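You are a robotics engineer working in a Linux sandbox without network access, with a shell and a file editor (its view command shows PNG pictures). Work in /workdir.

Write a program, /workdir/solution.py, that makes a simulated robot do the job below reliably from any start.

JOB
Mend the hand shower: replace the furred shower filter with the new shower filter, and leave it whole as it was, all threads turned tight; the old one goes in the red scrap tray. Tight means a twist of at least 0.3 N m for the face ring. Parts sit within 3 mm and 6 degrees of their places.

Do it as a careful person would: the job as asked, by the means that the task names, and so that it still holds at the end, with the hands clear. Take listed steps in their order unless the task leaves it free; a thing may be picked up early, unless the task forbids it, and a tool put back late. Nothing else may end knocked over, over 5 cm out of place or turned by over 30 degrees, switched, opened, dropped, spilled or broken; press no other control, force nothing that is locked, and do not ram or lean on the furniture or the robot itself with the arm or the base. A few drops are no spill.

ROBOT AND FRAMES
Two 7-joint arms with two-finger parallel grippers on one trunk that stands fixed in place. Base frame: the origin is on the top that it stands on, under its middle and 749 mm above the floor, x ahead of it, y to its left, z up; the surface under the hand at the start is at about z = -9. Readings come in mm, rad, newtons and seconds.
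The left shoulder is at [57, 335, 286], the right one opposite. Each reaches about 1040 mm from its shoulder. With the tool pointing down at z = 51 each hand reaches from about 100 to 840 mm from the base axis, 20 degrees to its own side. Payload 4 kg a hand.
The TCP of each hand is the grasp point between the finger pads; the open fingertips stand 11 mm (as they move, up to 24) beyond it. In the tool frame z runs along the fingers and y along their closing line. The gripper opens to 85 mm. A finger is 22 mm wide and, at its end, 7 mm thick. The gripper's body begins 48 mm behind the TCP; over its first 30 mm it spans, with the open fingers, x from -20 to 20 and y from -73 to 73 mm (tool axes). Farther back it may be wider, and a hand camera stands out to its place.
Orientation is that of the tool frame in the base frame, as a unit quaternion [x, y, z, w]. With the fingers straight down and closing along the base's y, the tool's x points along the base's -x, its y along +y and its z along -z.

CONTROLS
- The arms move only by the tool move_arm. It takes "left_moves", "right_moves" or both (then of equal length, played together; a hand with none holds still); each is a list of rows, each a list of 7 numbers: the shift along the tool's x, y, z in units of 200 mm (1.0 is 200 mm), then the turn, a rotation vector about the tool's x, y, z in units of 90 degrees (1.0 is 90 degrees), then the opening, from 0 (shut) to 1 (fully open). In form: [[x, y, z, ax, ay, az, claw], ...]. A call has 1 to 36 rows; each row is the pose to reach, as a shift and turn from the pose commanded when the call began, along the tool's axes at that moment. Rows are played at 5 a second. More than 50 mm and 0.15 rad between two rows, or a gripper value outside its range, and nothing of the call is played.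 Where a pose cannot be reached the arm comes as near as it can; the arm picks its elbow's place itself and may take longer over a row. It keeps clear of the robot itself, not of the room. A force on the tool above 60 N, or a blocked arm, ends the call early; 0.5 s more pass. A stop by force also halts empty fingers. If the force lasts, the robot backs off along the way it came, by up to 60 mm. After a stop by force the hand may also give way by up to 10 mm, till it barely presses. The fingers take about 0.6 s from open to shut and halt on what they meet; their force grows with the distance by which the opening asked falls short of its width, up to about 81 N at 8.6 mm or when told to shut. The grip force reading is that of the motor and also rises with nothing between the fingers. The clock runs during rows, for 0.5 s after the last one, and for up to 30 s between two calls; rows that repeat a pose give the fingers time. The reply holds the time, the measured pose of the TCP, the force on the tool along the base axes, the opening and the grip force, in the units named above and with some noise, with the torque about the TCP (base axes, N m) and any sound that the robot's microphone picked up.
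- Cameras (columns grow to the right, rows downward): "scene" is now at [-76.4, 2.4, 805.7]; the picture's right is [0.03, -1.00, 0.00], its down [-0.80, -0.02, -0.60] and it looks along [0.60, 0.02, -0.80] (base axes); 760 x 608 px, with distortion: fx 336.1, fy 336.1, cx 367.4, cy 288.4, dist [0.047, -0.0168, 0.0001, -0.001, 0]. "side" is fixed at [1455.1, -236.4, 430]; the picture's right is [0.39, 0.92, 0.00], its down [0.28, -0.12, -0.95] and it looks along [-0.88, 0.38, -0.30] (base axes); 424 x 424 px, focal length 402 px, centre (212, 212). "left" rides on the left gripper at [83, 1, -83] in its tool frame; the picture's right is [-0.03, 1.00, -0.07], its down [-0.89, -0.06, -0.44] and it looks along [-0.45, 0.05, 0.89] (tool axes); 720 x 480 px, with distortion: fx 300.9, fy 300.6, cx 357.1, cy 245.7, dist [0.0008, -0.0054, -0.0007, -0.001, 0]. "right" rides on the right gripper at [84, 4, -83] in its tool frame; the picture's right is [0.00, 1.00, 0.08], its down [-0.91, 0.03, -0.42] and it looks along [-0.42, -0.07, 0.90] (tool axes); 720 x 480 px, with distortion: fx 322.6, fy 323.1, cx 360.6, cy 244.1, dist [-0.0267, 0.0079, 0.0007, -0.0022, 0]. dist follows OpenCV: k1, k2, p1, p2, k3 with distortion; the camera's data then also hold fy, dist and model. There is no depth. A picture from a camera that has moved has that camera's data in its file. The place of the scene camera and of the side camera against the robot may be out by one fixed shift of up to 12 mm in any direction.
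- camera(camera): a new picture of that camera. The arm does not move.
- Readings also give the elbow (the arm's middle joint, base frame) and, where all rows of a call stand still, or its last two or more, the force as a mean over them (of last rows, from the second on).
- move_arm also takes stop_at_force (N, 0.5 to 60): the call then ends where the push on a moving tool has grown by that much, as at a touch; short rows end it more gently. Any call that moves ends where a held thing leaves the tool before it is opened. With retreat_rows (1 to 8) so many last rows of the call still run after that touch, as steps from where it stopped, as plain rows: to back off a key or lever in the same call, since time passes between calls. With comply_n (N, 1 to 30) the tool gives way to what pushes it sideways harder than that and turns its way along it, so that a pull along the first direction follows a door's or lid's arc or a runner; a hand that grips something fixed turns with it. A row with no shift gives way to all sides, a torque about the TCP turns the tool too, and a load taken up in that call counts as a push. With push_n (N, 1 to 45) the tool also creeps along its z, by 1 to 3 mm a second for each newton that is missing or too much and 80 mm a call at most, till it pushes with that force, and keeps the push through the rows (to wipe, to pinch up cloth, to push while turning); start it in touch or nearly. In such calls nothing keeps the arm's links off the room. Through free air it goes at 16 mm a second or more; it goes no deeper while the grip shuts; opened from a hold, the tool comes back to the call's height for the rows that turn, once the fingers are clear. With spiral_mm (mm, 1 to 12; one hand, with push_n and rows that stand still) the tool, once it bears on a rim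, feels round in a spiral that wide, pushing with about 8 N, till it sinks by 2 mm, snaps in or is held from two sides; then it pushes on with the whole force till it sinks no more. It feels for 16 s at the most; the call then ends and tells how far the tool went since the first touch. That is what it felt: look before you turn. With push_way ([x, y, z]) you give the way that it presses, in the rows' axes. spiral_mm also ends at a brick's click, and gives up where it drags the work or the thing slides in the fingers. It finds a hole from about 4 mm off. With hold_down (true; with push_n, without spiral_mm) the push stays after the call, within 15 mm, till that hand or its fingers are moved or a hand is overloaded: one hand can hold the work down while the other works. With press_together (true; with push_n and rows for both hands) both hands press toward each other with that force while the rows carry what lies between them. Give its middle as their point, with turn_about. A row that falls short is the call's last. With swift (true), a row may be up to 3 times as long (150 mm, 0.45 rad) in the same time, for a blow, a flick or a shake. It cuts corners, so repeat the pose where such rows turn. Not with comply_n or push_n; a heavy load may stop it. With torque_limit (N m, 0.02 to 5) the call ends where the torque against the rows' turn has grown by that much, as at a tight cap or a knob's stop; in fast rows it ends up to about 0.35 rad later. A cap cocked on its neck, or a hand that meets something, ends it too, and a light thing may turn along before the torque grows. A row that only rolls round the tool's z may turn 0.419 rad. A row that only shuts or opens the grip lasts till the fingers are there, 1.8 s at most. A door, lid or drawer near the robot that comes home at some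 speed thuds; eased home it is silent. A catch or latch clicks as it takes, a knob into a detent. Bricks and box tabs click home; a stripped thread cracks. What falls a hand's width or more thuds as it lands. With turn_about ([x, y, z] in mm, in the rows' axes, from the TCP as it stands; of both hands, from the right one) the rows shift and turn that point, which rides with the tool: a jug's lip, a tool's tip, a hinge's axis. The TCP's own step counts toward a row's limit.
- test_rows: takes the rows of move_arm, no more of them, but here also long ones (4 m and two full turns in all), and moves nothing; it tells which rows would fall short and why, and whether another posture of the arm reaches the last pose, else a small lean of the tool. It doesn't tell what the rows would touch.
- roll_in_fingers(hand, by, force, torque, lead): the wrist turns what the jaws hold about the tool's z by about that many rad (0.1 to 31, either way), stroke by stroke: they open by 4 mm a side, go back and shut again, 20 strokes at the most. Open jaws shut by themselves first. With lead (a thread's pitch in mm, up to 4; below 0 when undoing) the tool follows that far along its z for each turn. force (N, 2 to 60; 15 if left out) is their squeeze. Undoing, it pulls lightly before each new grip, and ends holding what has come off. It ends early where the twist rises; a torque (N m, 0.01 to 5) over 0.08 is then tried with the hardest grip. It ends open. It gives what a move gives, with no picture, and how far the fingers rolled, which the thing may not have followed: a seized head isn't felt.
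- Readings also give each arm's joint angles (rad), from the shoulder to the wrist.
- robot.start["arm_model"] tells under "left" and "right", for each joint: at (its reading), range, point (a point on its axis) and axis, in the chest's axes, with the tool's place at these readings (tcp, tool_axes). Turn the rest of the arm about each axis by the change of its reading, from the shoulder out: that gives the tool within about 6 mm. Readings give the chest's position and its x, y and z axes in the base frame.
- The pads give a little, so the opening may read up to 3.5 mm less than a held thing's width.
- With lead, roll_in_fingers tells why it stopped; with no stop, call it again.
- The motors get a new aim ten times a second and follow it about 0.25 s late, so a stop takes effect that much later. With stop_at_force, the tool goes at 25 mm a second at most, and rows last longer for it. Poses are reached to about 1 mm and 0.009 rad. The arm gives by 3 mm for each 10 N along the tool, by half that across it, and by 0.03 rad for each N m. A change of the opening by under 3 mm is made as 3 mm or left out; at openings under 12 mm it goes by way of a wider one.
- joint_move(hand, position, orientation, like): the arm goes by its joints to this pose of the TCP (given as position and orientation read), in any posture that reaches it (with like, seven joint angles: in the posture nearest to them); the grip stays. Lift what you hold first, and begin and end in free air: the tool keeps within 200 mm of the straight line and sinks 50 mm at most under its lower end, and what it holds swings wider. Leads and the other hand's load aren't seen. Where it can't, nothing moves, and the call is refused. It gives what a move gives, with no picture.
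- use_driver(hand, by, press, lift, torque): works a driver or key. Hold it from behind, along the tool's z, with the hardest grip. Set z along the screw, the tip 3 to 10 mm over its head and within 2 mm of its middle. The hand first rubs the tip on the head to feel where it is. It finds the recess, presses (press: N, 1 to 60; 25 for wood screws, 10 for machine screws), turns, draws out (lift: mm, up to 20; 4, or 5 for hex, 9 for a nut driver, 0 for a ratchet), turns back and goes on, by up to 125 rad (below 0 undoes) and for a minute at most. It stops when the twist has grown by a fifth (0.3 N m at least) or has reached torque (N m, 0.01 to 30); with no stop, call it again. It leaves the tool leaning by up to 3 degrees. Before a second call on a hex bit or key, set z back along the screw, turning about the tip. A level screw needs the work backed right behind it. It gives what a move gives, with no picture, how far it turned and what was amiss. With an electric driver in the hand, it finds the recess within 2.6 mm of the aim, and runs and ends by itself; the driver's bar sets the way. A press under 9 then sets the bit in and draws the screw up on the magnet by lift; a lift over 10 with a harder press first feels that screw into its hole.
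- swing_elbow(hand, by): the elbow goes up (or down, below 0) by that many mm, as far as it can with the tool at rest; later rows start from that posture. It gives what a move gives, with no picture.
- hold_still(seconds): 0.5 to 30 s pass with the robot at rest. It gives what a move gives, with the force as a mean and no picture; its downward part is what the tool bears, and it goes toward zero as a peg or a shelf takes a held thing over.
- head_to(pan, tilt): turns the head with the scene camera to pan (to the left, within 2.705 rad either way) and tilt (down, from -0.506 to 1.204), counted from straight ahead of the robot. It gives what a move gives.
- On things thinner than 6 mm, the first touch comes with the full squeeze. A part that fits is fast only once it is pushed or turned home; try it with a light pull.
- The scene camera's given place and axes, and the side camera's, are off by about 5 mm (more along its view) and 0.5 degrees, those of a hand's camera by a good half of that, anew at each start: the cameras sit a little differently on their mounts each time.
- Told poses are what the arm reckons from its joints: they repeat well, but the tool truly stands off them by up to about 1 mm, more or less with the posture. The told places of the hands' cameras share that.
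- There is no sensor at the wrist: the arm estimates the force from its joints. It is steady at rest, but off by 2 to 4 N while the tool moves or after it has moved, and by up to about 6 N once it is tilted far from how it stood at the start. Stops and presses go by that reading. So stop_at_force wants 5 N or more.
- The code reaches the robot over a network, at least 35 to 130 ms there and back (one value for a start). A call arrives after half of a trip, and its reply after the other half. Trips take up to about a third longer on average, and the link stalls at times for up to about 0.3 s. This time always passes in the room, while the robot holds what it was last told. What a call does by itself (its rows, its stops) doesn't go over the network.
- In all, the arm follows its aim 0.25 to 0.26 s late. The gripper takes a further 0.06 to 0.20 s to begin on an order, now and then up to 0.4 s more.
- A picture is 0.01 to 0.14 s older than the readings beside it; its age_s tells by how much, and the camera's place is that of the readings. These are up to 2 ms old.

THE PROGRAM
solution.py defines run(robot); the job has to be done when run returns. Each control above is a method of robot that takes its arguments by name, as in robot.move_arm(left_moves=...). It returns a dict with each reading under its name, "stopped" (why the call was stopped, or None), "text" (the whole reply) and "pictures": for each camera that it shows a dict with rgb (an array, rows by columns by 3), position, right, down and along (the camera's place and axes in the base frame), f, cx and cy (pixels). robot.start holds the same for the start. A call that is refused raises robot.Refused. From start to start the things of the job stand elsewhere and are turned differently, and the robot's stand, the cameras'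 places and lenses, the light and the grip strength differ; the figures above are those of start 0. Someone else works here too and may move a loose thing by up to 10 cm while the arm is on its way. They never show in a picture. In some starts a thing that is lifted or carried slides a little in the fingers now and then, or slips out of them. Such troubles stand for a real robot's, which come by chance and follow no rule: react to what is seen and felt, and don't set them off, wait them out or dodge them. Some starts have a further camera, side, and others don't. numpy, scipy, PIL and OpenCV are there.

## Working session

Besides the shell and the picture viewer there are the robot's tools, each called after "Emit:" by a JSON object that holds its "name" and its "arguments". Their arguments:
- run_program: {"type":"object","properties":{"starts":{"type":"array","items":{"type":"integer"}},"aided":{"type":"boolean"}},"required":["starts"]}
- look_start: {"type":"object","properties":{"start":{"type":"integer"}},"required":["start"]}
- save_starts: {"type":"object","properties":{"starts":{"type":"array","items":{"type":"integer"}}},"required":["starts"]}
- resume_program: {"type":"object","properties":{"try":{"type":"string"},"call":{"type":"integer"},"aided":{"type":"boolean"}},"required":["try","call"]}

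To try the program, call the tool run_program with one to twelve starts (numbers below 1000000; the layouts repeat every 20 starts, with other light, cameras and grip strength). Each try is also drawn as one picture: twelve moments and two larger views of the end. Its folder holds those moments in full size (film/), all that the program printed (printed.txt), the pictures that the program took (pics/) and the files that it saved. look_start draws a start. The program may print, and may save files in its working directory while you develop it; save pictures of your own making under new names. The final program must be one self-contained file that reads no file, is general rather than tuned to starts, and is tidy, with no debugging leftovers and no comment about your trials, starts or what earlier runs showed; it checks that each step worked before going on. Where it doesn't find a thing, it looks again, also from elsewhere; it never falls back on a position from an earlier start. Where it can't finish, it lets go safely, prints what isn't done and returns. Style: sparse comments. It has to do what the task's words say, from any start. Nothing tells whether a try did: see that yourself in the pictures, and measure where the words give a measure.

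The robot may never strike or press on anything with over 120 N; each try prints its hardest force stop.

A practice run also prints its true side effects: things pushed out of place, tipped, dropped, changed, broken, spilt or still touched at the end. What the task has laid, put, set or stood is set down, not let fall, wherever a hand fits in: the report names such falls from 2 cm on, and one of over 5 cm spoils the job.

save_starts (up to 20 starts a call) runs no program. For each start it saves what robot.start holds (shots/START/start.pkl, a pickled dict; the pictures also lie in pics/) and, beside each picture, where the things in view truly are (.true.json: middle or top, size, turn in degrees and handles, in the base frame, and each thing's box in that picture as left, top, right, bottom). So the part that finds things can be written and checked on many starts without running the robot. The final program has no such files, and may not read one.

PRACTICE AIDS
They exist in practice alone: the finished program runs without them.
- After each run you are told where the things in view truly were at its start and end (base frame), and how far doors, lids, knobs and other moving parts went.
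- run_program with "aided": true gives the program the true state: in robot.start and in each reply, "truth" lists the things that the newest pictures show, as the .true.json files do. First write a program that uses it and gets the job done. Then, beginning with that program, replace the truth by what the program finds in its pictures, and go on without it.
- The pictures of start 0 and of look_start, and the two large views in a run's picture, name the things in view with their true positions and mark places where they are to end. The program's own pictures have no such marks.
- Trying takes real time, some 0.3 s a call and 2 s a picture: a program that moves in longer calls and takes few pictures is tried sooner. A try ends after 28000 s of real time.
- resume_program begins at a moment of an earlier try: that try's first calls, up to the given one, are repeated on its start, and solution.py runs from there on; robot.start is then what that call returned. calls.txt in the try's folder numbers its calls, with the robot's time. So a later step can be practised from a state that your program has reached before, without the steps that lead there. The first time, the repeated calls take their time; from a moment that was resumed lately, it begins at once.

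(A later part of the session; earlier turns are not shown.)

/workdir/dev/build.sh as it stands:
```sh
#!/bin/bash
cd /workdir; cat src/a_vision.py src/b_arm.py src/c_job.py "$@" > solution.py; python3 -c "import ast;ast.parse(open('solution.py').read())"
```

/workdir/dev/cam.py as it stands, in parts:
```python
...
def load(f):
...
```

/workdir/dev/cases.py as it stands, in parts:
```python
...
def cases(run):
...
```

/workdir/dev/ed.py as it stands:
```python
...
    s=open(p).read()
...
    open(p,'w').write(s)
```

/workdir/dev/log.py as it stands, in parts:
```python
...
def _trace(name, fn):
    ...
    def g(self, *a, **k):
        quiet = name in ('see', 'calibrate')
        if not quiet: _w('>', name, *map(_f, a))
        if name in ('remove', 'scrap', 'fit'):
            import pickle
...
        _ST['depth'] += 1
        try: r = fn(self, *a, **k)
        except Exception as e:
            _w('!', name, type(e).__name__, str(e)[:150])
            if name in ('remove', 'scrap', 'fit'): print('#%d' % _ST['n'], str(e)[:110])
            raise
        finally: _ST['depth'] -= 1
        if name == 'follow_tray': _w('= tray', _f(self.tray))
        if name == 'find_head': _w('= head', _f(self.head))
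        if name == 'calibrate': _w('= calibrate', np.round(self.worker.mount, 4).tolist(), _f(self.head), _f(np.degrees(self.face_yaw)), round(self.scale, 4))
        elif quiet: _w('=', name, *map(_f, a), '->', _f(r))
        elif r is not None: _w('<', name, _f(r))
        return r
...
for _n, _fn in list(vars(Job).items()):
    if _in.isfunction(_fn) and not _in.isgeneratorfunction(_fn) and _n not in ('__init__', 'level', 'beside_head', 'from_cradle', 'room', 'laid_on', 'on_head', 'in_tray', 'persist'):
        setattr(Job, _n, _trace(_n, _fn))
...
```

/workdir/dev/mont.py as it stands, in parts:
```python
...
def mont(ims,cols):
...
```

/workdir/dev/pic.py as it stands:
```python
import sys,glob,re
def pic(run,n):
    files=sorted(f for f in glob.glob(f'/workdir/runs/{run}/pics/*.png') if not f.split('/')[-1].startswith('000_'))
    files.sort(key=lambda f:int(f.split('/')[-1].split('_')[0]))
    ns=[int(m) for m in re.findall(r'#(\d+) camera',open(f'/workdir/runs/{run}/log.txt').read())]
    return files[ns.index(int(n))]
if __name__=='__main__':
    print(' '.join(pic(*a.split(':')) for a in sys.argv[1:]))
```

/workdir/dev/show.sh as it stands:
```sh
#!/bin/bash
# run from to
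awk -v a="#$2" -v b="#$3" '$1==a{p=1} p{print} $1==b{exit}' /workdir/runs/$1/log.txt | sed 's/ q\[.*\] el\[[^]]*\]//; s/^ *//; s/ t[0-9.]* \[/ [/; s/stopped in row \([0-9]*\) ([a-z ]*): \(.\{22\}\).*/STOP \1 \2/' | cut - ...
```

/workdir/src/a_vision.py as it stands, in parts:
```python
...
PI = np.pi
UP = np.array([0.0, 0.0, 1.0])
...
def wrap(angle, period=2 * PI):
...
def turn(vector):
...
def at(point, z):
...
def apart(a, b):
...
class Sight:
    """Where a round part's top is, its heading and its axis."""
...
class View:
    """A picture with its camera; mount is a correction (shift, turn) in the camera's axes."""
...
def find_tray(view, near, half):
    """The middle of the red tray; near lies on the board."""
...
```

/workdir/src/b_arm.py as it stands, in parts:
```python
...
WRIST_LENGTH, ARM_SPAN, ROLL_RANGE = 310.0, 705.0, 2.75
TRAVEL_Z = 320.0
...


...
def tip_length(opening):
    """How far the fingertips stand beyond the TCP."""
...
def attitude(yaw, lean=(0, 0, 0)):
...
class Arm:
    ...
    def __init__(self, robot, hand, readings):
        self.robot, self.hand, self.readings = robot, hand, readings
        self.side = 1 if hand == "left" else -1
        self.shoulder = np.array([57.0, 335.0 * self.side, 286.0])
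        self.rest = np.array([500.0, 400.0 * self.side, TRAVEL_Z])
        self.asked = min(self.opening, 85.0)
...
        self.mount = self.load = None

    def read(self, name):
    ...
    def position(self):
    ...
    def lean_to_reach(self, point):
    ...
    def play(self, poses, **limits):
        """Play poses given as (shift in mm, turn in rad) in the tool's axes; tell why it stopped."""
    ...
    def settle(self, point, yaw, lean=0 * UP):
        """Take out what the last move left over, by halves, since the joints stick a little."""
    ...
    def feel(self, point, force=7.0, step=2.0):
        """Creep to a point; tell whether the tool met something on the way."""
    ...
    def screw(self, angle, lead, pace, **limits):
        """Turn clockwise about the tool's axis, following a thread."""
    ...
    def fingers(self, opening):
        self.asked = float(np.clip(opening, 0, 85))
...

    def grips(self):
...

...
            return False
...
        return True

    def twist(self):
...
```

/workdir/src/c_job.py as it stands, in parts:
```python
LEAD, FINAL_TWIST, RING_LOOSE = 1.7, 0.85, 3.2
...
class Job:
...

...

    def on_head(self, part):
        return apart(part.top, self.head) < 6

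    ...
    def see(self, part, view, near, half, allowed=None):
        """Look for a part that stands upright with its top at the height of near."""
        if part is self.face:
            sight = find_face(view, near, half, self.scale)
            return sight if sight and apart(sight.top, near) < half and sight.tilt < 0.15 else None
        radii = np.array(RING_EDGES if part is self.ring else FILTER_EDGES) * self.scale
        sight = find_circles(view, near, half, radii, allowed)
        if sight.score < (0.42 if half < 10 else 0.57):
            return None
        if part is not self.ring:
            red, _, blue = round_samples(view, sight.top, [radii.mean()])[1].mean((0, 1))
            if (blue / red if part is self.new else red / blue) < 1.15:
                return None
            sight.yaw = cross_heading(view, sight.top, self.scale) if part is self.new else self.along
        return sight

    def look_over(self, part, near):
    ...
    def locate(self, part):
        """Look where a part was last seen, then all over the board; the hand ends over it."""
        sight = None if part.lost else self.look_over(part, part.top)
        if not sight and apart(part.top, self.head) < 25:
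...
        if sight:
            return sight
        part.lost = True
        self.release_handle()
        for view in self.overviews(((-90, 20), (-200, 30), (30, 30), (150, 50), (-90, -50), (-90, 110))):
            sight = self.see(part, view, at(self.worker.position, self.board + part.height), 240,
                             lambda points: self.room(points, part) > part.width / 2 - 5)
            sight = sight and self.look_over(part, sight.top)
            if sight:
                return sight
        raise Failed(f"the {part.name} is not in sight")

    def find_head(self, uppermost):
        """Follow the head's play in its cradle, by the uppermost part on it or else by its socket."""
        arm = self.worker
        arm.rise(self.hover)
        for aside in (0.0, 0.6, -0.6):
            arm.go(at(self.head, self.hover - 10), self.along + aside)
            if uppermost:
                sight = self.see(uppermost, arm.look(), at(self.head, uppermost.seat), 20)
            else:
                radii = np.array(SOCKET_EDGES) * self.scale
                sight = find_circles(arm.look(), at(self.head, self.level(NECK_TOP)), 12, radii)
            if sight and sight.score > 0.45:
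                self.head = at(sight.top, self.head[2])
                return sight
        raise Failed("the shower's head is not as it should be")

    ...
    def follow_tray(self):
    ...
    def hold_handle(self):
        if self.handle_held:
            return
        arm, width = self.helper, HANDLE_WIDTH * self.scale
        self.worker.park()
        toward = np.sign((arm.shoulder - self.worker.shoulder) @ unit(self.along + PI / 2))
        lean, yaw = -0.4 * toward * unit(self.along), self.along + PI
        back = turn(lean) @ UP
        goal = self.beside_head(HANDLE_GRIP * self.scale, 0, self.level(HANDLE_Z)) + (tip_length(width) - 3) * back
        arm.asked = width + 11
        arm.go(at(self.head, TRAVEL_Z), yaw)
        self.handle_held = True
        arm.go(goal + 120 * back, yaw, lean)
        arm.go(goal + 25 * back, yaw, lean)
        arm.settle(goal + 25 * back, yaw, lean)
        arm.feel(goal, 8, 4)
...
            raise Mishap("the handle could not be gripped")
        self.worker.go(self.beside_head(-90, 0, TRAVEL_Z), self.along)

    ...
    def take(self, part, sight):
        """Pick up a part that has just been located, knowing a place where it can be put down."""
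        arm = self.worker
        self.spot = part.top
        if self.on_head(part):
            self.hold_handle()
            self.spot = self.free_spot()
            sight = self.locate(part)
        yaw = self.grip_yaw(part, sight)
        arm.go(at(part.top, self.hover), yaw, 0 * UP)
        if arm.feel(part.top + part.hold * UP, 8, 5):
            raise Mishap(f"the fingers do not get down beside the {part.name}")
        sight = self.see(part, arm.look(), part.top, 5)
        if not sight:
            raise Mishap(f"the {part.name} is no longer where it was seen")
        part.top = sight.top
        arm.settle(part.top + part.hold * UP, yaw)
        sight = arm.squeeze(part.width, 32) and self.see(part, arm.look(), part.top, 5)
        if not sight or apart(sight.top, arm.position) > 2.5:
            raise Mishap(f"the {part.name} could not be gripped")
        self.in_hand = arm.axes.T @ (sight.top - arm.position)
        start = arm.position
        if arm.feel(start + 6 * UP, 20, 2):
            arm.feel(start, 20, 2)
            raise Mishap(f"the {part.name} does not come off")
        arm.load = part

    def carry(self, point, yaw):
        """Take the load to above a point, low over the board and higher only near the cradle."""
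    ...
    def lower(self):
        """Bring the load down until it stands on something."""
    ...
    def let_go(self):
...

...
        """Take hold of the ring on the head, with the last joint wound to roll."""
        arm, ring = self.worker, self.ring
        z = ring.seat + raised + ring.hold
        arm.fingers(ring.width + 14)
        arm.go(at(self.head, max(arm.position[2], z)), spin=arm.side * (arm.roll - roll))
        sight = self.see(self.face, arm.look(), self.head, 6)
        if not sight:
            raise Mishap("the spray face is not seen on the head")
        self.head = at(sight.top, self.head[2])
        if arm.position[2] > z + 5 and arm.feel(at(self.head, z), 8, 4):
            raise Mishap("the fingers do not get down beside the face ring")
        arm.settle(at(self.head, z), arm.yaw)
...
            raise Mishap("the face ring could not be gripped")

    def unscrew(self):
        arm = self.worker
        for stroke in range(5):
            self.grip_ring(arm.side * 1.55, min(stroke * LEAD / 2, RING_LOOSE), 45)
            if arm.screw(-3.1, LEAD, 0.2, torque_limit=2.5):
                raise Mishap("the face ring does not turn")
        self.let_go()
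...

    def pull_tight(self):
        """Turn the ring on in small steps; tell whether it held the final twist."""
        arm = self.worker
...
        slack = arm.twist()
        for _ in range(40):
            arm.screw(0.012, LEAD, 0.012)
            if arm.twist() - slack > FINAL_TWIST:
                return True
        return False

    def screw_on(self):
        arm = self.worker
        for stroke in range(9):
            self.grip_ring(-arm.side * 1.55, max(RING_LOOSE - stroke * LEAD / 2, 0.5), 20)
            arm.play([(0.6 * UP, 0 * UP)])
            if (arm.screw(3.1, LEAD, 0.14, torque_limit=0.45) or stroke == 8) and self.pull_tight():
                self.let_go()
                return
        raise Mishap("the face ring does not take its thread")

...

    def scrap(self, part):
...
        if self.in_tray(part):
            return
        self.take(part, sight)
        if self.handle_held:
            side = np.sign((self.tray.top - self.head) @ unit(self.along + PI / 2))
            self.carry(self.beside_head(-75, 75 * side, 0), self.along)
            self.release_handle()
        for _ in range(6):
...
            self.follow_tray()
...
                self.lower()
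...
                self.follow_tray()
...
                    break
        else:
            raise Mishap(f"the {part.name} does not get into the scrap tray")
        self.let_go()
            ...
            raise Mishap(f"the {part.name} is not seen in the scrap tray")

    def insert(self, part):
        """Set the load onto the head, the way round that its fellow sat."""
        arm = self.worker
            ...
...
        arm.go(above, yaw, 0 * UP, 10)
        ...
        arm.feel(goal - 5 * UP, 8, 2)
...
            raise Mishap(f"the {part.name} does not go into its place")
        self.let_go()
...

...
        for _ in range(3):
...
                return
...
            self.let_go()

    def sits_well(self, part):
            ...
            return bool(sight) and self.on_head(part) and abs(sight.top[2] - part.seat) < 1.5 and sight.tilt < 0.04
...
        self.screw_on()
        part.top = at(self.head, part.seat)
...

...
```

```bash
cd /workdir && python3 - <<'E'
def sub(p,*pairs):
    s=open(p).read()
    for a,b in pairs:
        assert s.count(a)==1,(s.count(a),a)
        s=s.replace(a,b)
    open(p,'w').write(s)
open('dev/ed.py','w').write('''def sub(p,*pairs):
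    p='/workdir/'+p
    s=open(p).read()
    for a,b in pairs:
        assert s.count(a)==1,(s.count(a),a)
        s=s.replace(a,b)
    open(p,'w').write(s)
''')
sub('src/b_arm.py',
('''    def grips(self, width=None):
        shut_on_it = self.opening > self.asked + 1.2 and self.read("gripper_force") > 4
        return shut_on_it and (width is None or abs(self.opening - width) < 3)
''','''    def grips(self):
        return self.opening > self.asked + 1.2 and self.read("gripper_force") > 4

    def squeeze(self, width, force, leeway=3.0):
        """Shut on something of this width with about that force; tell whether it is there."""
        self.fingers(width - np.clip(force / self.stiffness + 0.5, 3.6, 8.5))
        if not self.grips() or abs(self.opening - width) > leeway:
            return False
        self.stiffness = self.read("gripper_force") / (self.opening - self.asked)
        return True
'''),
("        self.mount = self.load = None\n","        self.stiffness = 6.0\n        self.mount = self.load = None\n"),
("        self.play([(0 * UP, 0 * UP)] * 3)","        self.play(STILL)"),
("TRAVEL_Z = 320.0\n","TRAVEL_Z = 320.0\nSTILL = [(0 * UP, 0 * UP)] * 3\n"))
sub('src/c_job.py',
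('''        arm.fingers(width - 6)
        if not arm.grips(width):''','''        if not arm.squeeze(width, 38):'''),
('''        arm.fingers(part.width - 5)
        sight = arm.grips(part.width) and''','''        sight = arm.squeeze(part.width, 32) and'''),
("def grip_ring(self, roll, raised, squeeze):","def grip_ring(self, roll, raised, force):"),
('''        arm.fingers(ring.width - squeeze)
        if not arm.grips(ring.width):''','''        if not arm.squeeze(ring.width, force):'''),
("RING_LOOSE), 7)","RING_LOOSE), 45)"),("self.grip_ring(0.0, 0.0, 8)","self.grip_ring(0.0, 0.0, 55)"),("0.5), 3.8)","0.5), 20)"),
('''        goal = at(self.head, part.seat) - attitude(yaw) @ self.in_hand
        above = goal + (part.clear + part.height - part.seat + 5) * UP''','''        goal = self.laid_on(part) - attitude(yaw) @ self.in_hand
        above = goal + (part.clear + part.height + 5 - self.laid_on(part)[2]) * UP'''),
('''        if arm.position[2] - goal[2] > (RING_LOOSE + 5 if part is self.ring else 5):
''','''        if arm.position[2] > goal[2] + 1.5:
            arm.play(STILL, push_n=8, spiral_mm=3)
        if arm.position[2] > goal[2] + 6:
'''),
('''        part.top = at(self.head, part.seat + RING_LOOSE * (part is self.ring))
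''','''        part.top = self.laid_on(part)

    def straighten_face(self):
        """Turn the spray face under the loose ring until its nozzles line up with the handle again."""
        arm, face = self.worker, self.face
        for _ in range(3):
            askew = wrap(self.find_head(face).yaw - self.face_yaw, PI / 3)
            if abs(askew) < 0.04:
                return
            goal = at(self.head, face.seat + tip_length(face.width) - 4)
            arm.fingers(face.width + 8)
            arm.settle(goal + 10 * UP, self.along + askew)
            arm.feel(goal, 6)
            if arm.squeeze(face.width, 20):
                arm.screw(askew, 0.0, 0.05, torque_limit=0.5)
            self.let_go()
'''),
("sight = self.look_over(part, at(self.head, part.seat + RING_LOOSE * (part is self.ring)))","sight = self.look_over(part, self.laid_on(part))"),
("        self.ring.top = at(self.head, self.ring.seat + RING_LOOSE)","        self.ring.top = self.laid_on(self.ring)"),
('''    def on_head(self, part):''','''    def laid_on(self, part):
        """Where a part's top is when it lies loose in its place."""
        return at(self.head, part.seat + RING_LOOSE * (part is self.ring))

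    def on_head(self, part):'''),
('''                self.head = at(sight.top, self.head[2])
                return
''','''                self.head = at(sight.top, self.head[2])
                return sight
'''),
('''        self.find_head(self.face)
        self.screw_on()''','''        self.straighten_face()
        self.screw_on()'''),
('''        if part is not self.ring:
            yaw += wrap(self.along - sight.yaw, PI / 3 if part is self.face else PI / 2)
''','''        if part is self.face:
            yaw += wrap(self.face_yaw - sight.yaw, PI / 3)
        elif part is self.new:
            yaw += wrap(self.along - sight.yaw, PI / 2)
'''),
('''            self.carry(self.tray.top, self.along)
            self.follow_tray()
            if apart(self.tray.top, self.load_top) < 18:
                self.lower()
                low = self.worker.position[2]
                self.follow_tray()
                if apart(self.tray.top, self.load_top) < 22 and self.worker.position[2] < low + 1:''','''            back = turn(arm.lean_to_reach(self.tray.top + 50 * UP)) @ UP
            self.carry(self.tray.top + (part.hold + part.height / 2) * back, self.along)
            self.follow_tray()
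            if apart(self.tray.top, self.load_top) < 12:
                self.lower()
                low = arm.position[2]
                self.follow_tray()
                if apart(self.tray.top, self.load_top) < 22 and arm.position[2] < low + 1:'''),
('''    def scrap(self, part):
        sight = self.locate(part)''','''    def scrap(self, part):
        arm, sight = self.worker, self.locate(part)'''))
sub('dev/log.py',("'room', 'on_head'","'room', 'laid_on', 'on_head'"),
("        _ST['depth'] += 1\n","""        if name in ('remove', 'scrap', 'fit'):
            import pickle
            st = {k: v for k, v in vars(self).items() if k in ('head', 'along', 'board', 'scale', 'face_yaw', 'handle_held')}
            st.update(tray=vars(self.tray), parts=[vars(p) for p in self.parts], hand=self.worker.hand, arms=[(x.asked, x.mount, x.stiffness) for x in self.arms], step=(name, a[0].name))
            pickle.dump(st, open(f"state_{_ST['n']}.pkl", 'wb'))
        _ST['depth'] += 1
"""))
E
cat > dev/state.py <<'E'
import sys,base64
b=base64.b64encode(open(f'/workdir/runs/{sys.argv[1]}/state_{sys.argv[2]}.pkl','rb').read()).decode()
print(f'''

def restore(self):
    import pickle, base64
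    st = pickle.loads(base64.b64decode("{b}"))
    self.tray = Sight(**st.pop('tray'))
    for p, v in zip(self.parts, st.pop('parts')): vars(p).update(v)
    for a, v in zip(self.arms, st.pop('arms')): a.asked, a.mount, a.stiffness = v
    if st.pop('hand') == 'right': self.worker, self.helper = self.helper, self.worker
    self.first = st.pop('step'); vars(self).update(st)
''')
E
dev/build.sh dev/log.py
```

```text
(no output)
```

Emit:
{"name": "run_program", "arguments": {"starts": [2,3,6,15,16,17,18,19], "aided": true}}

```text
start 2: the program ran to its end; ended at 511 s after 345 calls; force stops 0; side effects: none; picture: runs/016_start2/film.png
truly, at the start (base frame, mm): new shower filter middle [382.0, 33.0, 11.0], turned 72.0 degrees; spray face middle [485.0, -27.0, 52.0], turned 0.0 degrees; face ring middle [485.0, -27.0, 44.0], turned 0.0 degrees; red scrap tray top [713.0, 63.0, 4.0], turned 122.0 degrees; tonic bottle middle [441.0, 284.0, 68.0], turned 127.0 degrees; hand shower body middle [558.0, -27.0, 28.0], turned 0.0 degrees; shower repair board middle [513.0, 11.0, 15.0], turned 0.0 degrees; red scrap tray middle [713.0, 63.0, 11.0], turned 122.0 degrees
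truly, at the end (base frame, mm): new shower filter middle [484.0, -26.0, 45.0], turned 90.0 degrees; spray face middle [484.0, -27.0, 52.0], turned -1.0 degrees; face ring middle [484.0, -27.0, 44.0], turned -67.0 degrees; furred shower filter middle [712.0, 71.0, 15.0], turned 15.0 degrees; red scrap tray top [712.0, 62.0, 4.0], turned 122.0 degrees; tonic bottle middle [441.0, 284.0, 68.0], turned 127.0 degrees; hand shower leaflet middle [806.0, 300.0, 126.0], turned 5.0 degrees
The hand shower is mended.

start 3: the program ran to its end; ended at 536 s after 368 calls; force stops 0; side effects: none; picture: runs/016_start3/film.png
truly, at the start (base frame, mm): new shower filter middle [506.0, 139.0, 17.0], turned -141.0 degrees; spray face middle [514.0, 55.0, 58.0], turned 14.0 degrees; face ring middle [514.0, 55.0, 50.0], turned 14.0 degrees; red scrap tray top [721.0, 187.0, 11.0], turned -69.0 degrees; hand shower body middle [584.0, 72.0, 34.0], turned 14.0 degrees; shower repair board middle [532.0, 98.0, 21.0], turned 14.0 degrees; china tooth beaker middle [692.0, -154.0, 44.0], turned 14.0 degrees
truly, at the end (base frame, mm): new shower filter middle [512.0, 54.0, 51.0], turned -77.0 degrees; spray face middle [512.0, 54.0, 58.0], turned -100.0 degrees; face ring middle [512.0, 54.0, 50.0], turned 141.0 degrees; furred shower filter middle [730.0, 193.0, 21.0], turned 28.0 degrees; red scrap tray top [721.0, 187.0, 11.0], turned -69.0 degrees; hand shower leaflet middle [764.0, 448.0, 132.0], turned 11.0 degrees; china tooth beaker middle [692.0, -154.0, 44.0], turned 14.0 degrees
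The hand shower is mended.

start 6: the program ran to its end; ended at 538 s after 337 calls; force stops 0; side effects: none; picture: runs/016_start6/film.png
truly, at the start (base frame, mm): new shower filter middle [304.0, -11.0, 15.0], turned 150.0 degrees; spray face middle [460.0, -50.0, 59.0], turned -7.0 degrees; face ring middle [460.0, -50.0, 50.0], turned -7.0 degrees; red scrap tray top [752.0, 15.0, 9.0], turned 74.0 degrees; bin liner roll middle [229.0, 302.0, 82.0], turned 171.0 degrees; hand shower body middle [536.0, -59.0, 33.0], turned -7.0 degrees; shower repair board middle [494.0, -14.0, 19.0], turned -7.0 degrees; china tooth beaker middle [491.0, 283.0, 42.0], turned 124.0 degrees
truly, at the end (base frame, mm): new shower filter middle [458.0, -49.0, 51.0], turned 172.0 degrees; spray face middle [458.0, -49.0, 59.0], turned -8.0 degrees; face ring middle [459.0, -49.0, 50.0], turned 27.0 degrees; furred shower filter middle [767.0, 14.0, 20.0], turned 6.0 degrees; red scrap tray top [752.0, 14.0, 9.0], turned 74.0 degrees; china tooth beaker middle [491.0, 283.0, 42.0], turned 124.0 degrees; bin liner roll middle [229.0, 302.0, 82.0], turned 171.0 degrees; hand shower leaflet middle [801.0, 234.0, 129.0], turned -6.0 degrees; hand shower body middle [535.0, -59.0, 33.0], turned -7.0 degrees
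The hand shower is mended.

start 15: the program ran to its end; ended at 515 s after 363 calls; force stops 0; side effects: none; picture: runs/016_start15/film.png
truly, at the start (base frame, mm): new shower filter middle [250.0, -21.0, 13.0], turned -125.0 degrees; spray face middle [421.0, 4.0, 54.0], turned 11.0 degrees; face ring middle [421.0, 4.0, 46.0], turned 11.0 degrees; red scrap tray top [634.0, 125.0, 7.0], turned 170.0 degrees; bin liner roll middle [326.0, 325.0, 80.0], turned 108.0 degrees; hand shower body middle [492.0, 17.0, 30.0], turned 11.0 degrees; red scrap tray middle [634.0, 125.0, 13.0], turned 170.0 degrees; hand shower leaflet middle [705.0, 383.0, 128.0], turned 10.0 degrees; shower repair board middle [442.0, 46.0, 17.0], turned 11.0 degrees
truly, at the end (base frame, mm): new shower filter middle [421.0, 3.0, 47.0], turned -168.0 degrees; spray face middle [421.0, 4.0, 54.0], turned 8.0 degrees; face ring middle [421.0, 4.0, 46.0], turned 127.0 degrees; furred shower filter middle [636.0, 125.0, 17.0], turned 25.0 degrees; red scrap tray top [634.0, 124.0, 7.0], turned 170.0 degrees; bin liner roll middle [326.0, 325.0, 80.0], turned 108.0 degrees; hand shower leaflet middle [705.0, 383.0, 128.0], turned 10.0 degrees; red scrap tray middle [634.0, 124.0, 13.0], turned 170.0 degrees
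The hand shower is mended.

start 16: the program ran to its end; ended at 550 s after 379 calls; force stops 0; side effects: none; picture: runs/016_start16/film.png
truly, at the start (base frame, mm): new shower filter middle [345.0, 137.0, 13.0], turned 27.0 degrees; spray face middle [467.0, 89.0, 55.0], turned 14.0 degrees; face ring middle [467.0, 89.0, 47.0], turned 14.0 degrees; red scrap tray top [716.0, 211.0, 6.0], turned -44.0 degrees; hand shower body middle [540.0, 107.0, 30.0], turned 14.0 degrees; shower repair board middle [486.0, 134.0, 17.0], turned 14.0 degrees; red scrap tray middle [716.0, 211.0, 13.0], turned -44.0 degrees
truly, at the end (base frame, mm): new shower filter middle [467.0, 90.0, 49.0], turned 18.0 degrees; spray face middle [467.0, 90.0, 56.0], turned -155.0 degrees; face ring middle [467.0, 90.0, 47.0], turned 36.0 degrees; furred shower filter middle [718.0, 210.0, 17.0], turned -47.0 degrees; red scrap tray top [717.0, 211.0, 6.0], turned -44.0 degrees; hand shower leaflet middle [776.0, 491.0, 127.0], turned 14.0 degrees; hand shower body middle [540.0, 107.0, 30.0], turned 13.0 degrees; shower repair board middle [487.0, 134.0, 17.0], turned 14.0 degrees; red scrap tray middle [717.0, 211.0, 13.0], turned -44.0 degrees
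#157 the furred filter slipped out of the fingers
The hand shower is mended.

start 17: the program ran to its end; ended at 279 s after 198 calls; force stops 0; side effects: none; picture: runs/016_start17/film.png
truly, at the start (base frame, mm): new shower filter middle [520.0, 23.0, 17.0], turned -177.0 degrees; spray face middle [521.0, -84.0, 59.0], turned -12.0 degrees; face ring middle [521.0, -84.0, 50.0], turned -12.0 degrees; red scrap tray top [790.0, -31.0, 10.0], turned 177.0 degrees; sparkling water bottle middle [553.0, -374.0, 98.0], turned -153.0 degrees; hand shower body middle [594.0, -100.0, 34.0], turned -12.0 degrees; shower repair board middle [558.0, -52.0, 21.0], turned -12.0 degrees
truly, at the end (base frame, mm): new shower filter middle [520.0, 24.0, 17.0], turned -177.0 degrees; spray face middle [441.0, 35.0, 14.0], turned -12.0 degrees; face ring middle [412.0, -60.0, 14.0], turned 156.0 degrees; furred shower filter middle [810.0, -11.0, 24.0], turned 7.0 degrees; red scrap tray top [792.0, -31.0, 10.0], turned 177.0 degrees; sparkling water bottle middle [553.0, -374.0, 98.0], turned -153.0 degrees; hand shower body middle [595.0, -99.0, 34.0], turned -12.0 degrees
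#184 the furred filter slipped out of the fingers
#196 the furred filter is not in sight
Stopped: the furred filter is not in sight. Not done: put the furred filter in the scrap tray; put the new filter in; put the spray face back; screw the face ring on tight.

start 18: the program ran to its end; ended at 471 s after 339 calls; force stops 0; side effects: none; picture: runs/016_start18/film.png
truly, at the start (base frame, mm): new shower filter middle [347.0, 74.0, 10.0], turned 166.0 degrees; spray face middle [443.0, 35.0, 52.0], turned 9.0 degrees; face ring middle [443.0, 35.0, 44.0], turned 9.0 degrees; red scrap tray top [701.0, 146.0, 3.0], turned -149.0 degrees; plastic water jug middle [356.0, 377.0, 51.0], turned -5.0 degrees; hand shower body middle [516.0, 47.0, 27.0], turned 9.0 degrees; shower repair board middle [465.0, 77.0, 14.0], turned 9.0 degrees; hand shower leaflet middle [712.0, 418.0, 124.0], turned 9.0 degrees; red scrap tray middle [701.0, 146.0, 10.0], turned -149.0 degrees
truly, at the end (base frame, mm): new shower filter middle [442.0, 35.0, 44.0], turned -170.0 degrees; spray face middle [442.0, 35.0, 52.0], turned 16.0 degrees; face ring middle [443.0, 35.0, 44.0], turned -54.0 degrees; furred shower filter middle [702.0, 147.0, 13.0], turned 24.0 degrees; red scrap tray top [701.0, 146.0, 3.0], turned -149.0 degrees; plastic water jug middle [356.0, 377.0, 51.0], turned -5.0 degrees; hand shower leaflet middle [712.0, 418.0, 124.0], turned 9.0 degrees
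The hand shower is mended.

start 19: the program ran to its end; ended at 508 s after 355 calls; force stops 0; side effects: none; picture: runs/016_start19/film.png
truly, at the start (base frame, mm): new shower filter middle [243.0, 70.0, 12.0], turned -160.0 degrees; spray face middle [441.0, 18.0, 55.0], turned 12.0 degrees; face ring middle [441.0, 18.0, 47.0], turned 12.0 degrees; red scrap tray top [680.0, 188.0, 5.0], turned -47.0 degrees; hand shower body middle [516.0, 34.0, 30.0], turned 12.0 degrees; descaler carton middle [635.0, -240.0, 56.0], turned 120.0 degrees; shower repair board middle [462.0, 63.0, 16.0], turned 12.0 degrees; hand shower leaflet middle [659.0, 409.0, 126.0], turned 12.0 degrees
truly, at the end (base frame, mm): new shower filter middle [440.0, 18.0, 48.0], turned -167.0 degrees; spray face middle [441.0, 18.0, 55.0], turned 8.0 degrees; face ring middle [440.0, 18.0, 47.0], turned 122.0 degrees; furred shower filter middle [678.0, 180.0, 16.0], turned 27.0 degrees; red scrap tray top [680.0, 188.0, 5.0], turned -47.0 degrees; descaler carton middle [635.0, -240.0, 56.0], turned 120.0 degrees; hand shower leaflet middle [659.0, 409.0, 126.0], turned 12.0 degrees
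The hand shower is mended.
```

```bash
cd /workdir; python3 dev/slides.py 016; for s in 3 16 18 19; do echo == $s; sed -n '/> fit spray face/,$p' runs/016_start$s/log.txt | grep "T spray face\|> insert\|> screw_on\|> pull_tight\|> fit\|> grip_ring\|> straigh\|< press\|first touch" | sed 's/^ *//; s/T spray face \[[^,]*,[^,]*, /[/; s/> grip_ring.*/G/; s/.*first touch: \(\[[^]]*\]\).*/SPIRAL\1/' | uniq | tr '\n' ' '; echo; done; dev/show.sh 016_start17 176 186 | grep -v "^>\|^<"
```

```text
016_start15 [29, 35, 35, 35, 34, 35]
016_start16 [31, 31, 38, 31, 39, 26, 39] SLIP#157
016_start17 [31, 31, 31] spray #118[-0.0, 1.0, 4.0]t0 SLIP#184
016_start18 [30, 36, 36, 36, 29, 37]
016_start19 [28, 34, 34, 34, 34, 35] spray #125[-1.0, -1.0, 4.0]t1 furred#161[0.0, -0.0, -3.0]t0
016_start2 [33, 33, 33, 33, 33, 32] furred#152[2.0, -1.0, -0.0]t2
016_start3 [33, 29, 35, 36, 29, 36]
016_start6 [28, 28, 47, 28, 33, 38]
== 3
> fit spray face [15, 14, 0] [21, 14, 0] > insert spray face [49, 14, 0] [48, 13, 0] [80, 14, 1] [79, 13, 0] [74, 14, 1] [74, 14, 0] [58, 14, 0] > fit face ring > insert face ring SPIRAL[-3.5, 0.5, -3.2] [61, 20, 3] > straighten_face [61, 20, 2] [61, 14, 2] > screw_on G [61, 15, 2] [60, -99, 3] G [58, -99, 0] G [58, -100, 0] G [58, -100, 0] > pull_tight G < press 0.23 
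== 16
> fit spray face [11, 13, 0] [17, 13, 0] > insert spray face [44, 13, 0] [43, 13, 0] [76, 14, 0] [72, 14, 0] [55, 14, 0] > fit face ring > insert face ring [56, 16, 2] > straighten_face [56, 14, 2] > screw_on G [56, 14, 2] G [56, 14, 2] G [56, 13, 2] [56, 0, 2] G [56, 0, 1] [56, -155, 0] > pull_tight G < press 0.99 
== 18
> fit spray face [14, 9, 0] > insert spray face [41, 9, 0] [41, 9, 1] [73, 9, 0] [68, 9, 0] [52, 9, 0] > fit face ring > insert face ring > straighten_face [52, 9, 0] > screw_on G > pull_tight G [52, 9, 0] [52, 16, 0] < press -0.12 
== 19
> fit spray face [16, 12, 0] > insert spray face [43, 12, 0] [44, 12, 0] [77, 12, 1] [76, 13, 0] [71, 12, 0] [55, 12, 0] > fit face ring > insert face ring > straighten_face [55, 12, 0] > screw_on G [55, 12, 0] [55, 8, 0] G > pull_tight G [55, 8, 0] < press 0.09 
#176 camera right [679.6, -19.6, 113.8]
#177 move r [782.3 -34.2 134.4] [-13.6 -16.0 11.6] F[-0.3 -2.1 -0.6] Tz0.13 op27.6 gf31.7
T furred shower filter [790, -30, 107, 2, 18]
#178 camera right [677.6, -22.4, 193.2]
= tray S([790.2, -30.8, 24.1] yaw 177.3 tilt 0.0 sc 0.96)
#179 move r [782.4 -33.7 77.4] [-13.6 -16.0 11.6] F[0.3 -1.3 -1.3] Tz0.12 op27.6 gf31.2
T furred shower filter [790, -29, 50, 2, 18]
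#180 move r [782.0 -34.1 75.9] [-13.8 -14.1 10.2] F[-0.1 -0.6 -0.1] Tz0.1 op27.6 gf31.5
T furred shower filter [789, -30, 48, 2, 16]
#181 camera right [679.9, -20.4, 138.3]
= tray S([788.8, -30.9, 24.1] yaw 177.4 tilt 0.0 sc 0.65)
#182 move r [782.9 -34.4 51.8] [-13.8 -14.1 10.2] F[-1.3 -0.9 1.3] Tz0.04 op27.6 gf31.6 STOP 12 the force on the tool 
T furred shower filter [789, -31, 24, 2, 16]
#183 camera right [680.2, -20.7, 114.2]
T red scrap tray [792, -31, 17, 177, 0]
#184 move r [781.8 -34.3 134.4] [-14.1 -16.7 11.9] F[-0.7 -2.6 0.7] Tz0.11 op19.2 gf0.0 STOP 5 the held thing left th
T furred shower filter [798, -12, 24, 7, 90]
! follow_tray Mishap the furred filter slipped out of the fingers
! scrap Mishap the furred filter slipped out of the fingers
#185 move r [438.1 -46.0 236.4] [-12.4 -0.1 0.0] F[0.8 -0.3 -0.1] Tz0.02 op19.2 gf0.0
T furred shower filter [810, -11, 24, 7, 90]
#186 camera right [356.5, -23.5, 322.7]
```

```bash
cd /workdir && sed -n '/> insert new filter/,/> screw_on/p' runs/016_start16/log.txt | sed 's/ q\[.*\] el\[[^]]*\]//; s/^ *//; s/ t[0-9.]* \[/ [/; s/stopped in row \([0-9]*\) ([a-z ]*): \(.\{12\}\).*/STOP \1 \2/' | grep "STOP\|T new\|> insert\|< press\|= head\|see spray face view \[46\|T hand shower body\|T spray face \[46\|T face ring \[46" | cut -c1-170; grep "T furred" runs/016_start16/log.txt | head -1; sed -n '/> screw_on/,$p' runs/016_start16/log.txt | sed 's/ q\[.*\] el\[[^]]*\]//; s/^ *//; s/ t[0-9.]* \[/ [/; s/stopped in row \([0-9]*\) ([a-z ]*): \(.\{12\}\).*/STOP \1 \2/' | grep "STOP\|T new\|T face\|see spray" | cut -c1-150
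```

```text
> insert new filter
T new shower filter [346, 137, 47, 27, 0]
T new shower filter [393, 119, 47, 28, 1]
T new shower filter [393, 118, 68, 28, 0]
T new shower filter [468, 90, 67, 28, 0]
T new shower filter [467, 89, 64, 15, 0]
#216 move l [466.4 88.5 73.1] [-0.3 -0.3 0.0] F[-0.4 1.0 -0.4] Tz0.08 op27.5 gf38.4 STOP 11 the force on
T new shower filter [466, 89, 48, 14, 0]
T new shower filter [467, 89, 48, 14, 0]
T hand shower body [540, 107, 30, 14, 0]
= head [467.1, 88.8, 63.2]
#227 move l [467.3 88.3 83.0] [13.3 0.2 0.3] F[0.2 1.8 -1.2] Tz-0.1 op11.6 gf0.4 STOP 13 the force on
< press 0.99
= head [467.5, 88.2, 63.2]
> insert spray face
T spray face [467, 89, 76, 14, 0]
= see spray face view [467.4, 88.3, 84.0] 6 -> S([467.3, 88.4, 84.3] yaw 13.6 tilt 0.4 sc 1.00)
T spray face [467, 89, 72, 14, 0]
#250 move l [468.3 87.6 76.0] [13.7 0.2 0.0] F[-1.2 0.2 -0.1] Tz-0.01 op43.5 gf26.5 STOP 12 the force on
T spray face [468, 88, 55, 14, 0]
= see spray face view [467.5, 88.2, 63.2] 25 -> S([468.3, 87.6, 63.6] yaw 13.6 tilt 0.1 sc 1.00)
= see spray face view [467.5, 88.2, 63.2] 20 -> S([468.2, 87.6, 63.5] yaw 13.6 tilt 0.1 sc 1.00)
= head [468.2, 87.6, 63.2]
> insert face ring
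T face ring [468, 89, 82, -179, 0]
T face ring [468, 88, 82, -179, 0]
T face ring [467, 88, 78, -179, 0]
#280 move l [468.1 88.0 66.7] [13.4 -0.2 0.1] F[-0.5 1.4 -0.8] Tz0.03 op55.1 gf39.1 STOP 17 the force on
T new shower filter [467, 89, 49, 19, 3]
T spray face [467, 89, 56, 16, 2]
T face ring [467, 89, 52, -179, 0]
= see spray face view [468.2, 87.6, 63.2] 20 -> S([467.4, 87.6, 64.1] yaw 16.1 tilt 1.6 sc 1.00)
= head [467.4, 87.6, 63.2]
T spray face [468, 89, 56, 14, 2]
T new shower filter [467, 89, 49, 18, 3]
T spray face [467, 89, 56, 14, 2]
= see spray face view [467.4, 87.6, 63.2] 20 -> S([467.5, 87.5, 64.3] yaw 13.7 tilt 1.6 sc 1.00)
= head [467.5, 87.5, 63.2]
           T furred shower filter [469, 90, 48, 14, 0]
= see spray face view [467.5, 87.5, 63.2] 6 -> S([467.5, 87.6, 63.6] yaw 13.6 tilt 1.5 sc 1.00)
T face ring [468, 89, 51, 3, 0]
= see spray face view [467.5, 87.6, 63.2] 6 -> S([468.0, 87.8, 63.7] yaw 13.5 tilt 1.4 sc 1.00)
T face ring [468, 89, 50, -175, 0]
T new shower filter [468, 89, 49, 18, 3]
= see spray face view [468.0, 87.8, 63.2] 6 -> S([468.6, 87.9, 63.7] yaw 13.3 tilt 1.4 sc 1.00)
T face ring [469, 90, 49, 8, 0]
T new shower filter [468, 90, 49, 18, 3]
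= see spray face view [468.6, 87.9, 63.2] 6 -> S([468.9, 88.1, 63.7] yaw 12.9 tilt 1.4 sc 1.00)
T face ring [468, 89, 48, -168, 0]
T new shower filter [468, 89, 49, 18, 3]
= see spray face view [468.9, 88.1, 63.2] 6 -> S([468.8, 87.9, 63.7] yaw -0.7 tilt 0.7 sc 1.00)
#340 move l [468.1 88.2 62.5] [46.2 0.0 -0.1] F[-0.5 0.3 -1.0] Tz-0.08 op55.6 gf20.1 STOP 21 the torque g
T face ring [468, 89, 47, 37, 0]
T new shower filter [468, 90, 49, 18, 2]
= see spray face view [468.8, 87.9, 63.2] 6 -> S([467.8, 88.6, 63.7] yaw 24.7 tilt 0.3 sc 1.00)
#375 move l [467.9 88.6 76.8] [13.3 0.1 -0.1] F[-1.3 0.2 -0.4] Tz0.07 op48.3 gf0.1 STOP 12 the force on
```

```bash
cd /workdir && cat > /tmp/t.py <<'E'
import sys; sys.path.insert(0,'dev')
from cases import *
from mont import mont
exec(open('src/a_vision.py').read())
ims=[]
for r in sorted(glob.glob('runs/01[46]_*')):
    L=open(r+'/log.txt').read(); c=next(cases(r[5:])); T=np.array(eval(re.search(r'T red scrap tray (\[.*\])',L)[1]))
    out=[]
    for n in re.findall(r'> follow_tray\n\s+#(\d+) camera',L):
        v=View(load(pic(r[5:],n)),c['mount']); near=at(T,c['head'][2]-60.8*c['scale'])
        s=find_tray(v,near,190); out.append('None' if not s else f'{apart(s.top,T):.0f}')
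        if not s and len(ims)<4: ims.append(cv2.resize(v.rgb[:,:,::-1],None,fx=.6,fy=.6))
    print(r[5:],*out,end=' | ')
if ims: cv2.imwrite('v/a.png',mont(ims,4))
E
python3 /tmp/t.py
```

```text
014_start0 2 3 | 014_start11 2 2 | 014_start12 9 14 | 014_start13 2 None 2 2 | 014_start14 1 3 | 014_start6 0 0 1 | 014_start8 2 None 2 2 | 014_start9 1 1 | 016_start15 1 0 | 016_start16 None 2 2 | 016_start17 3 None 3 None 2 None 2 None 1 None | 016_start18 1 1 0 | 016_start19 1 2 | 016_start2 1 2 | 016_start3 1 1 | 016_start6 0 0 | 
```

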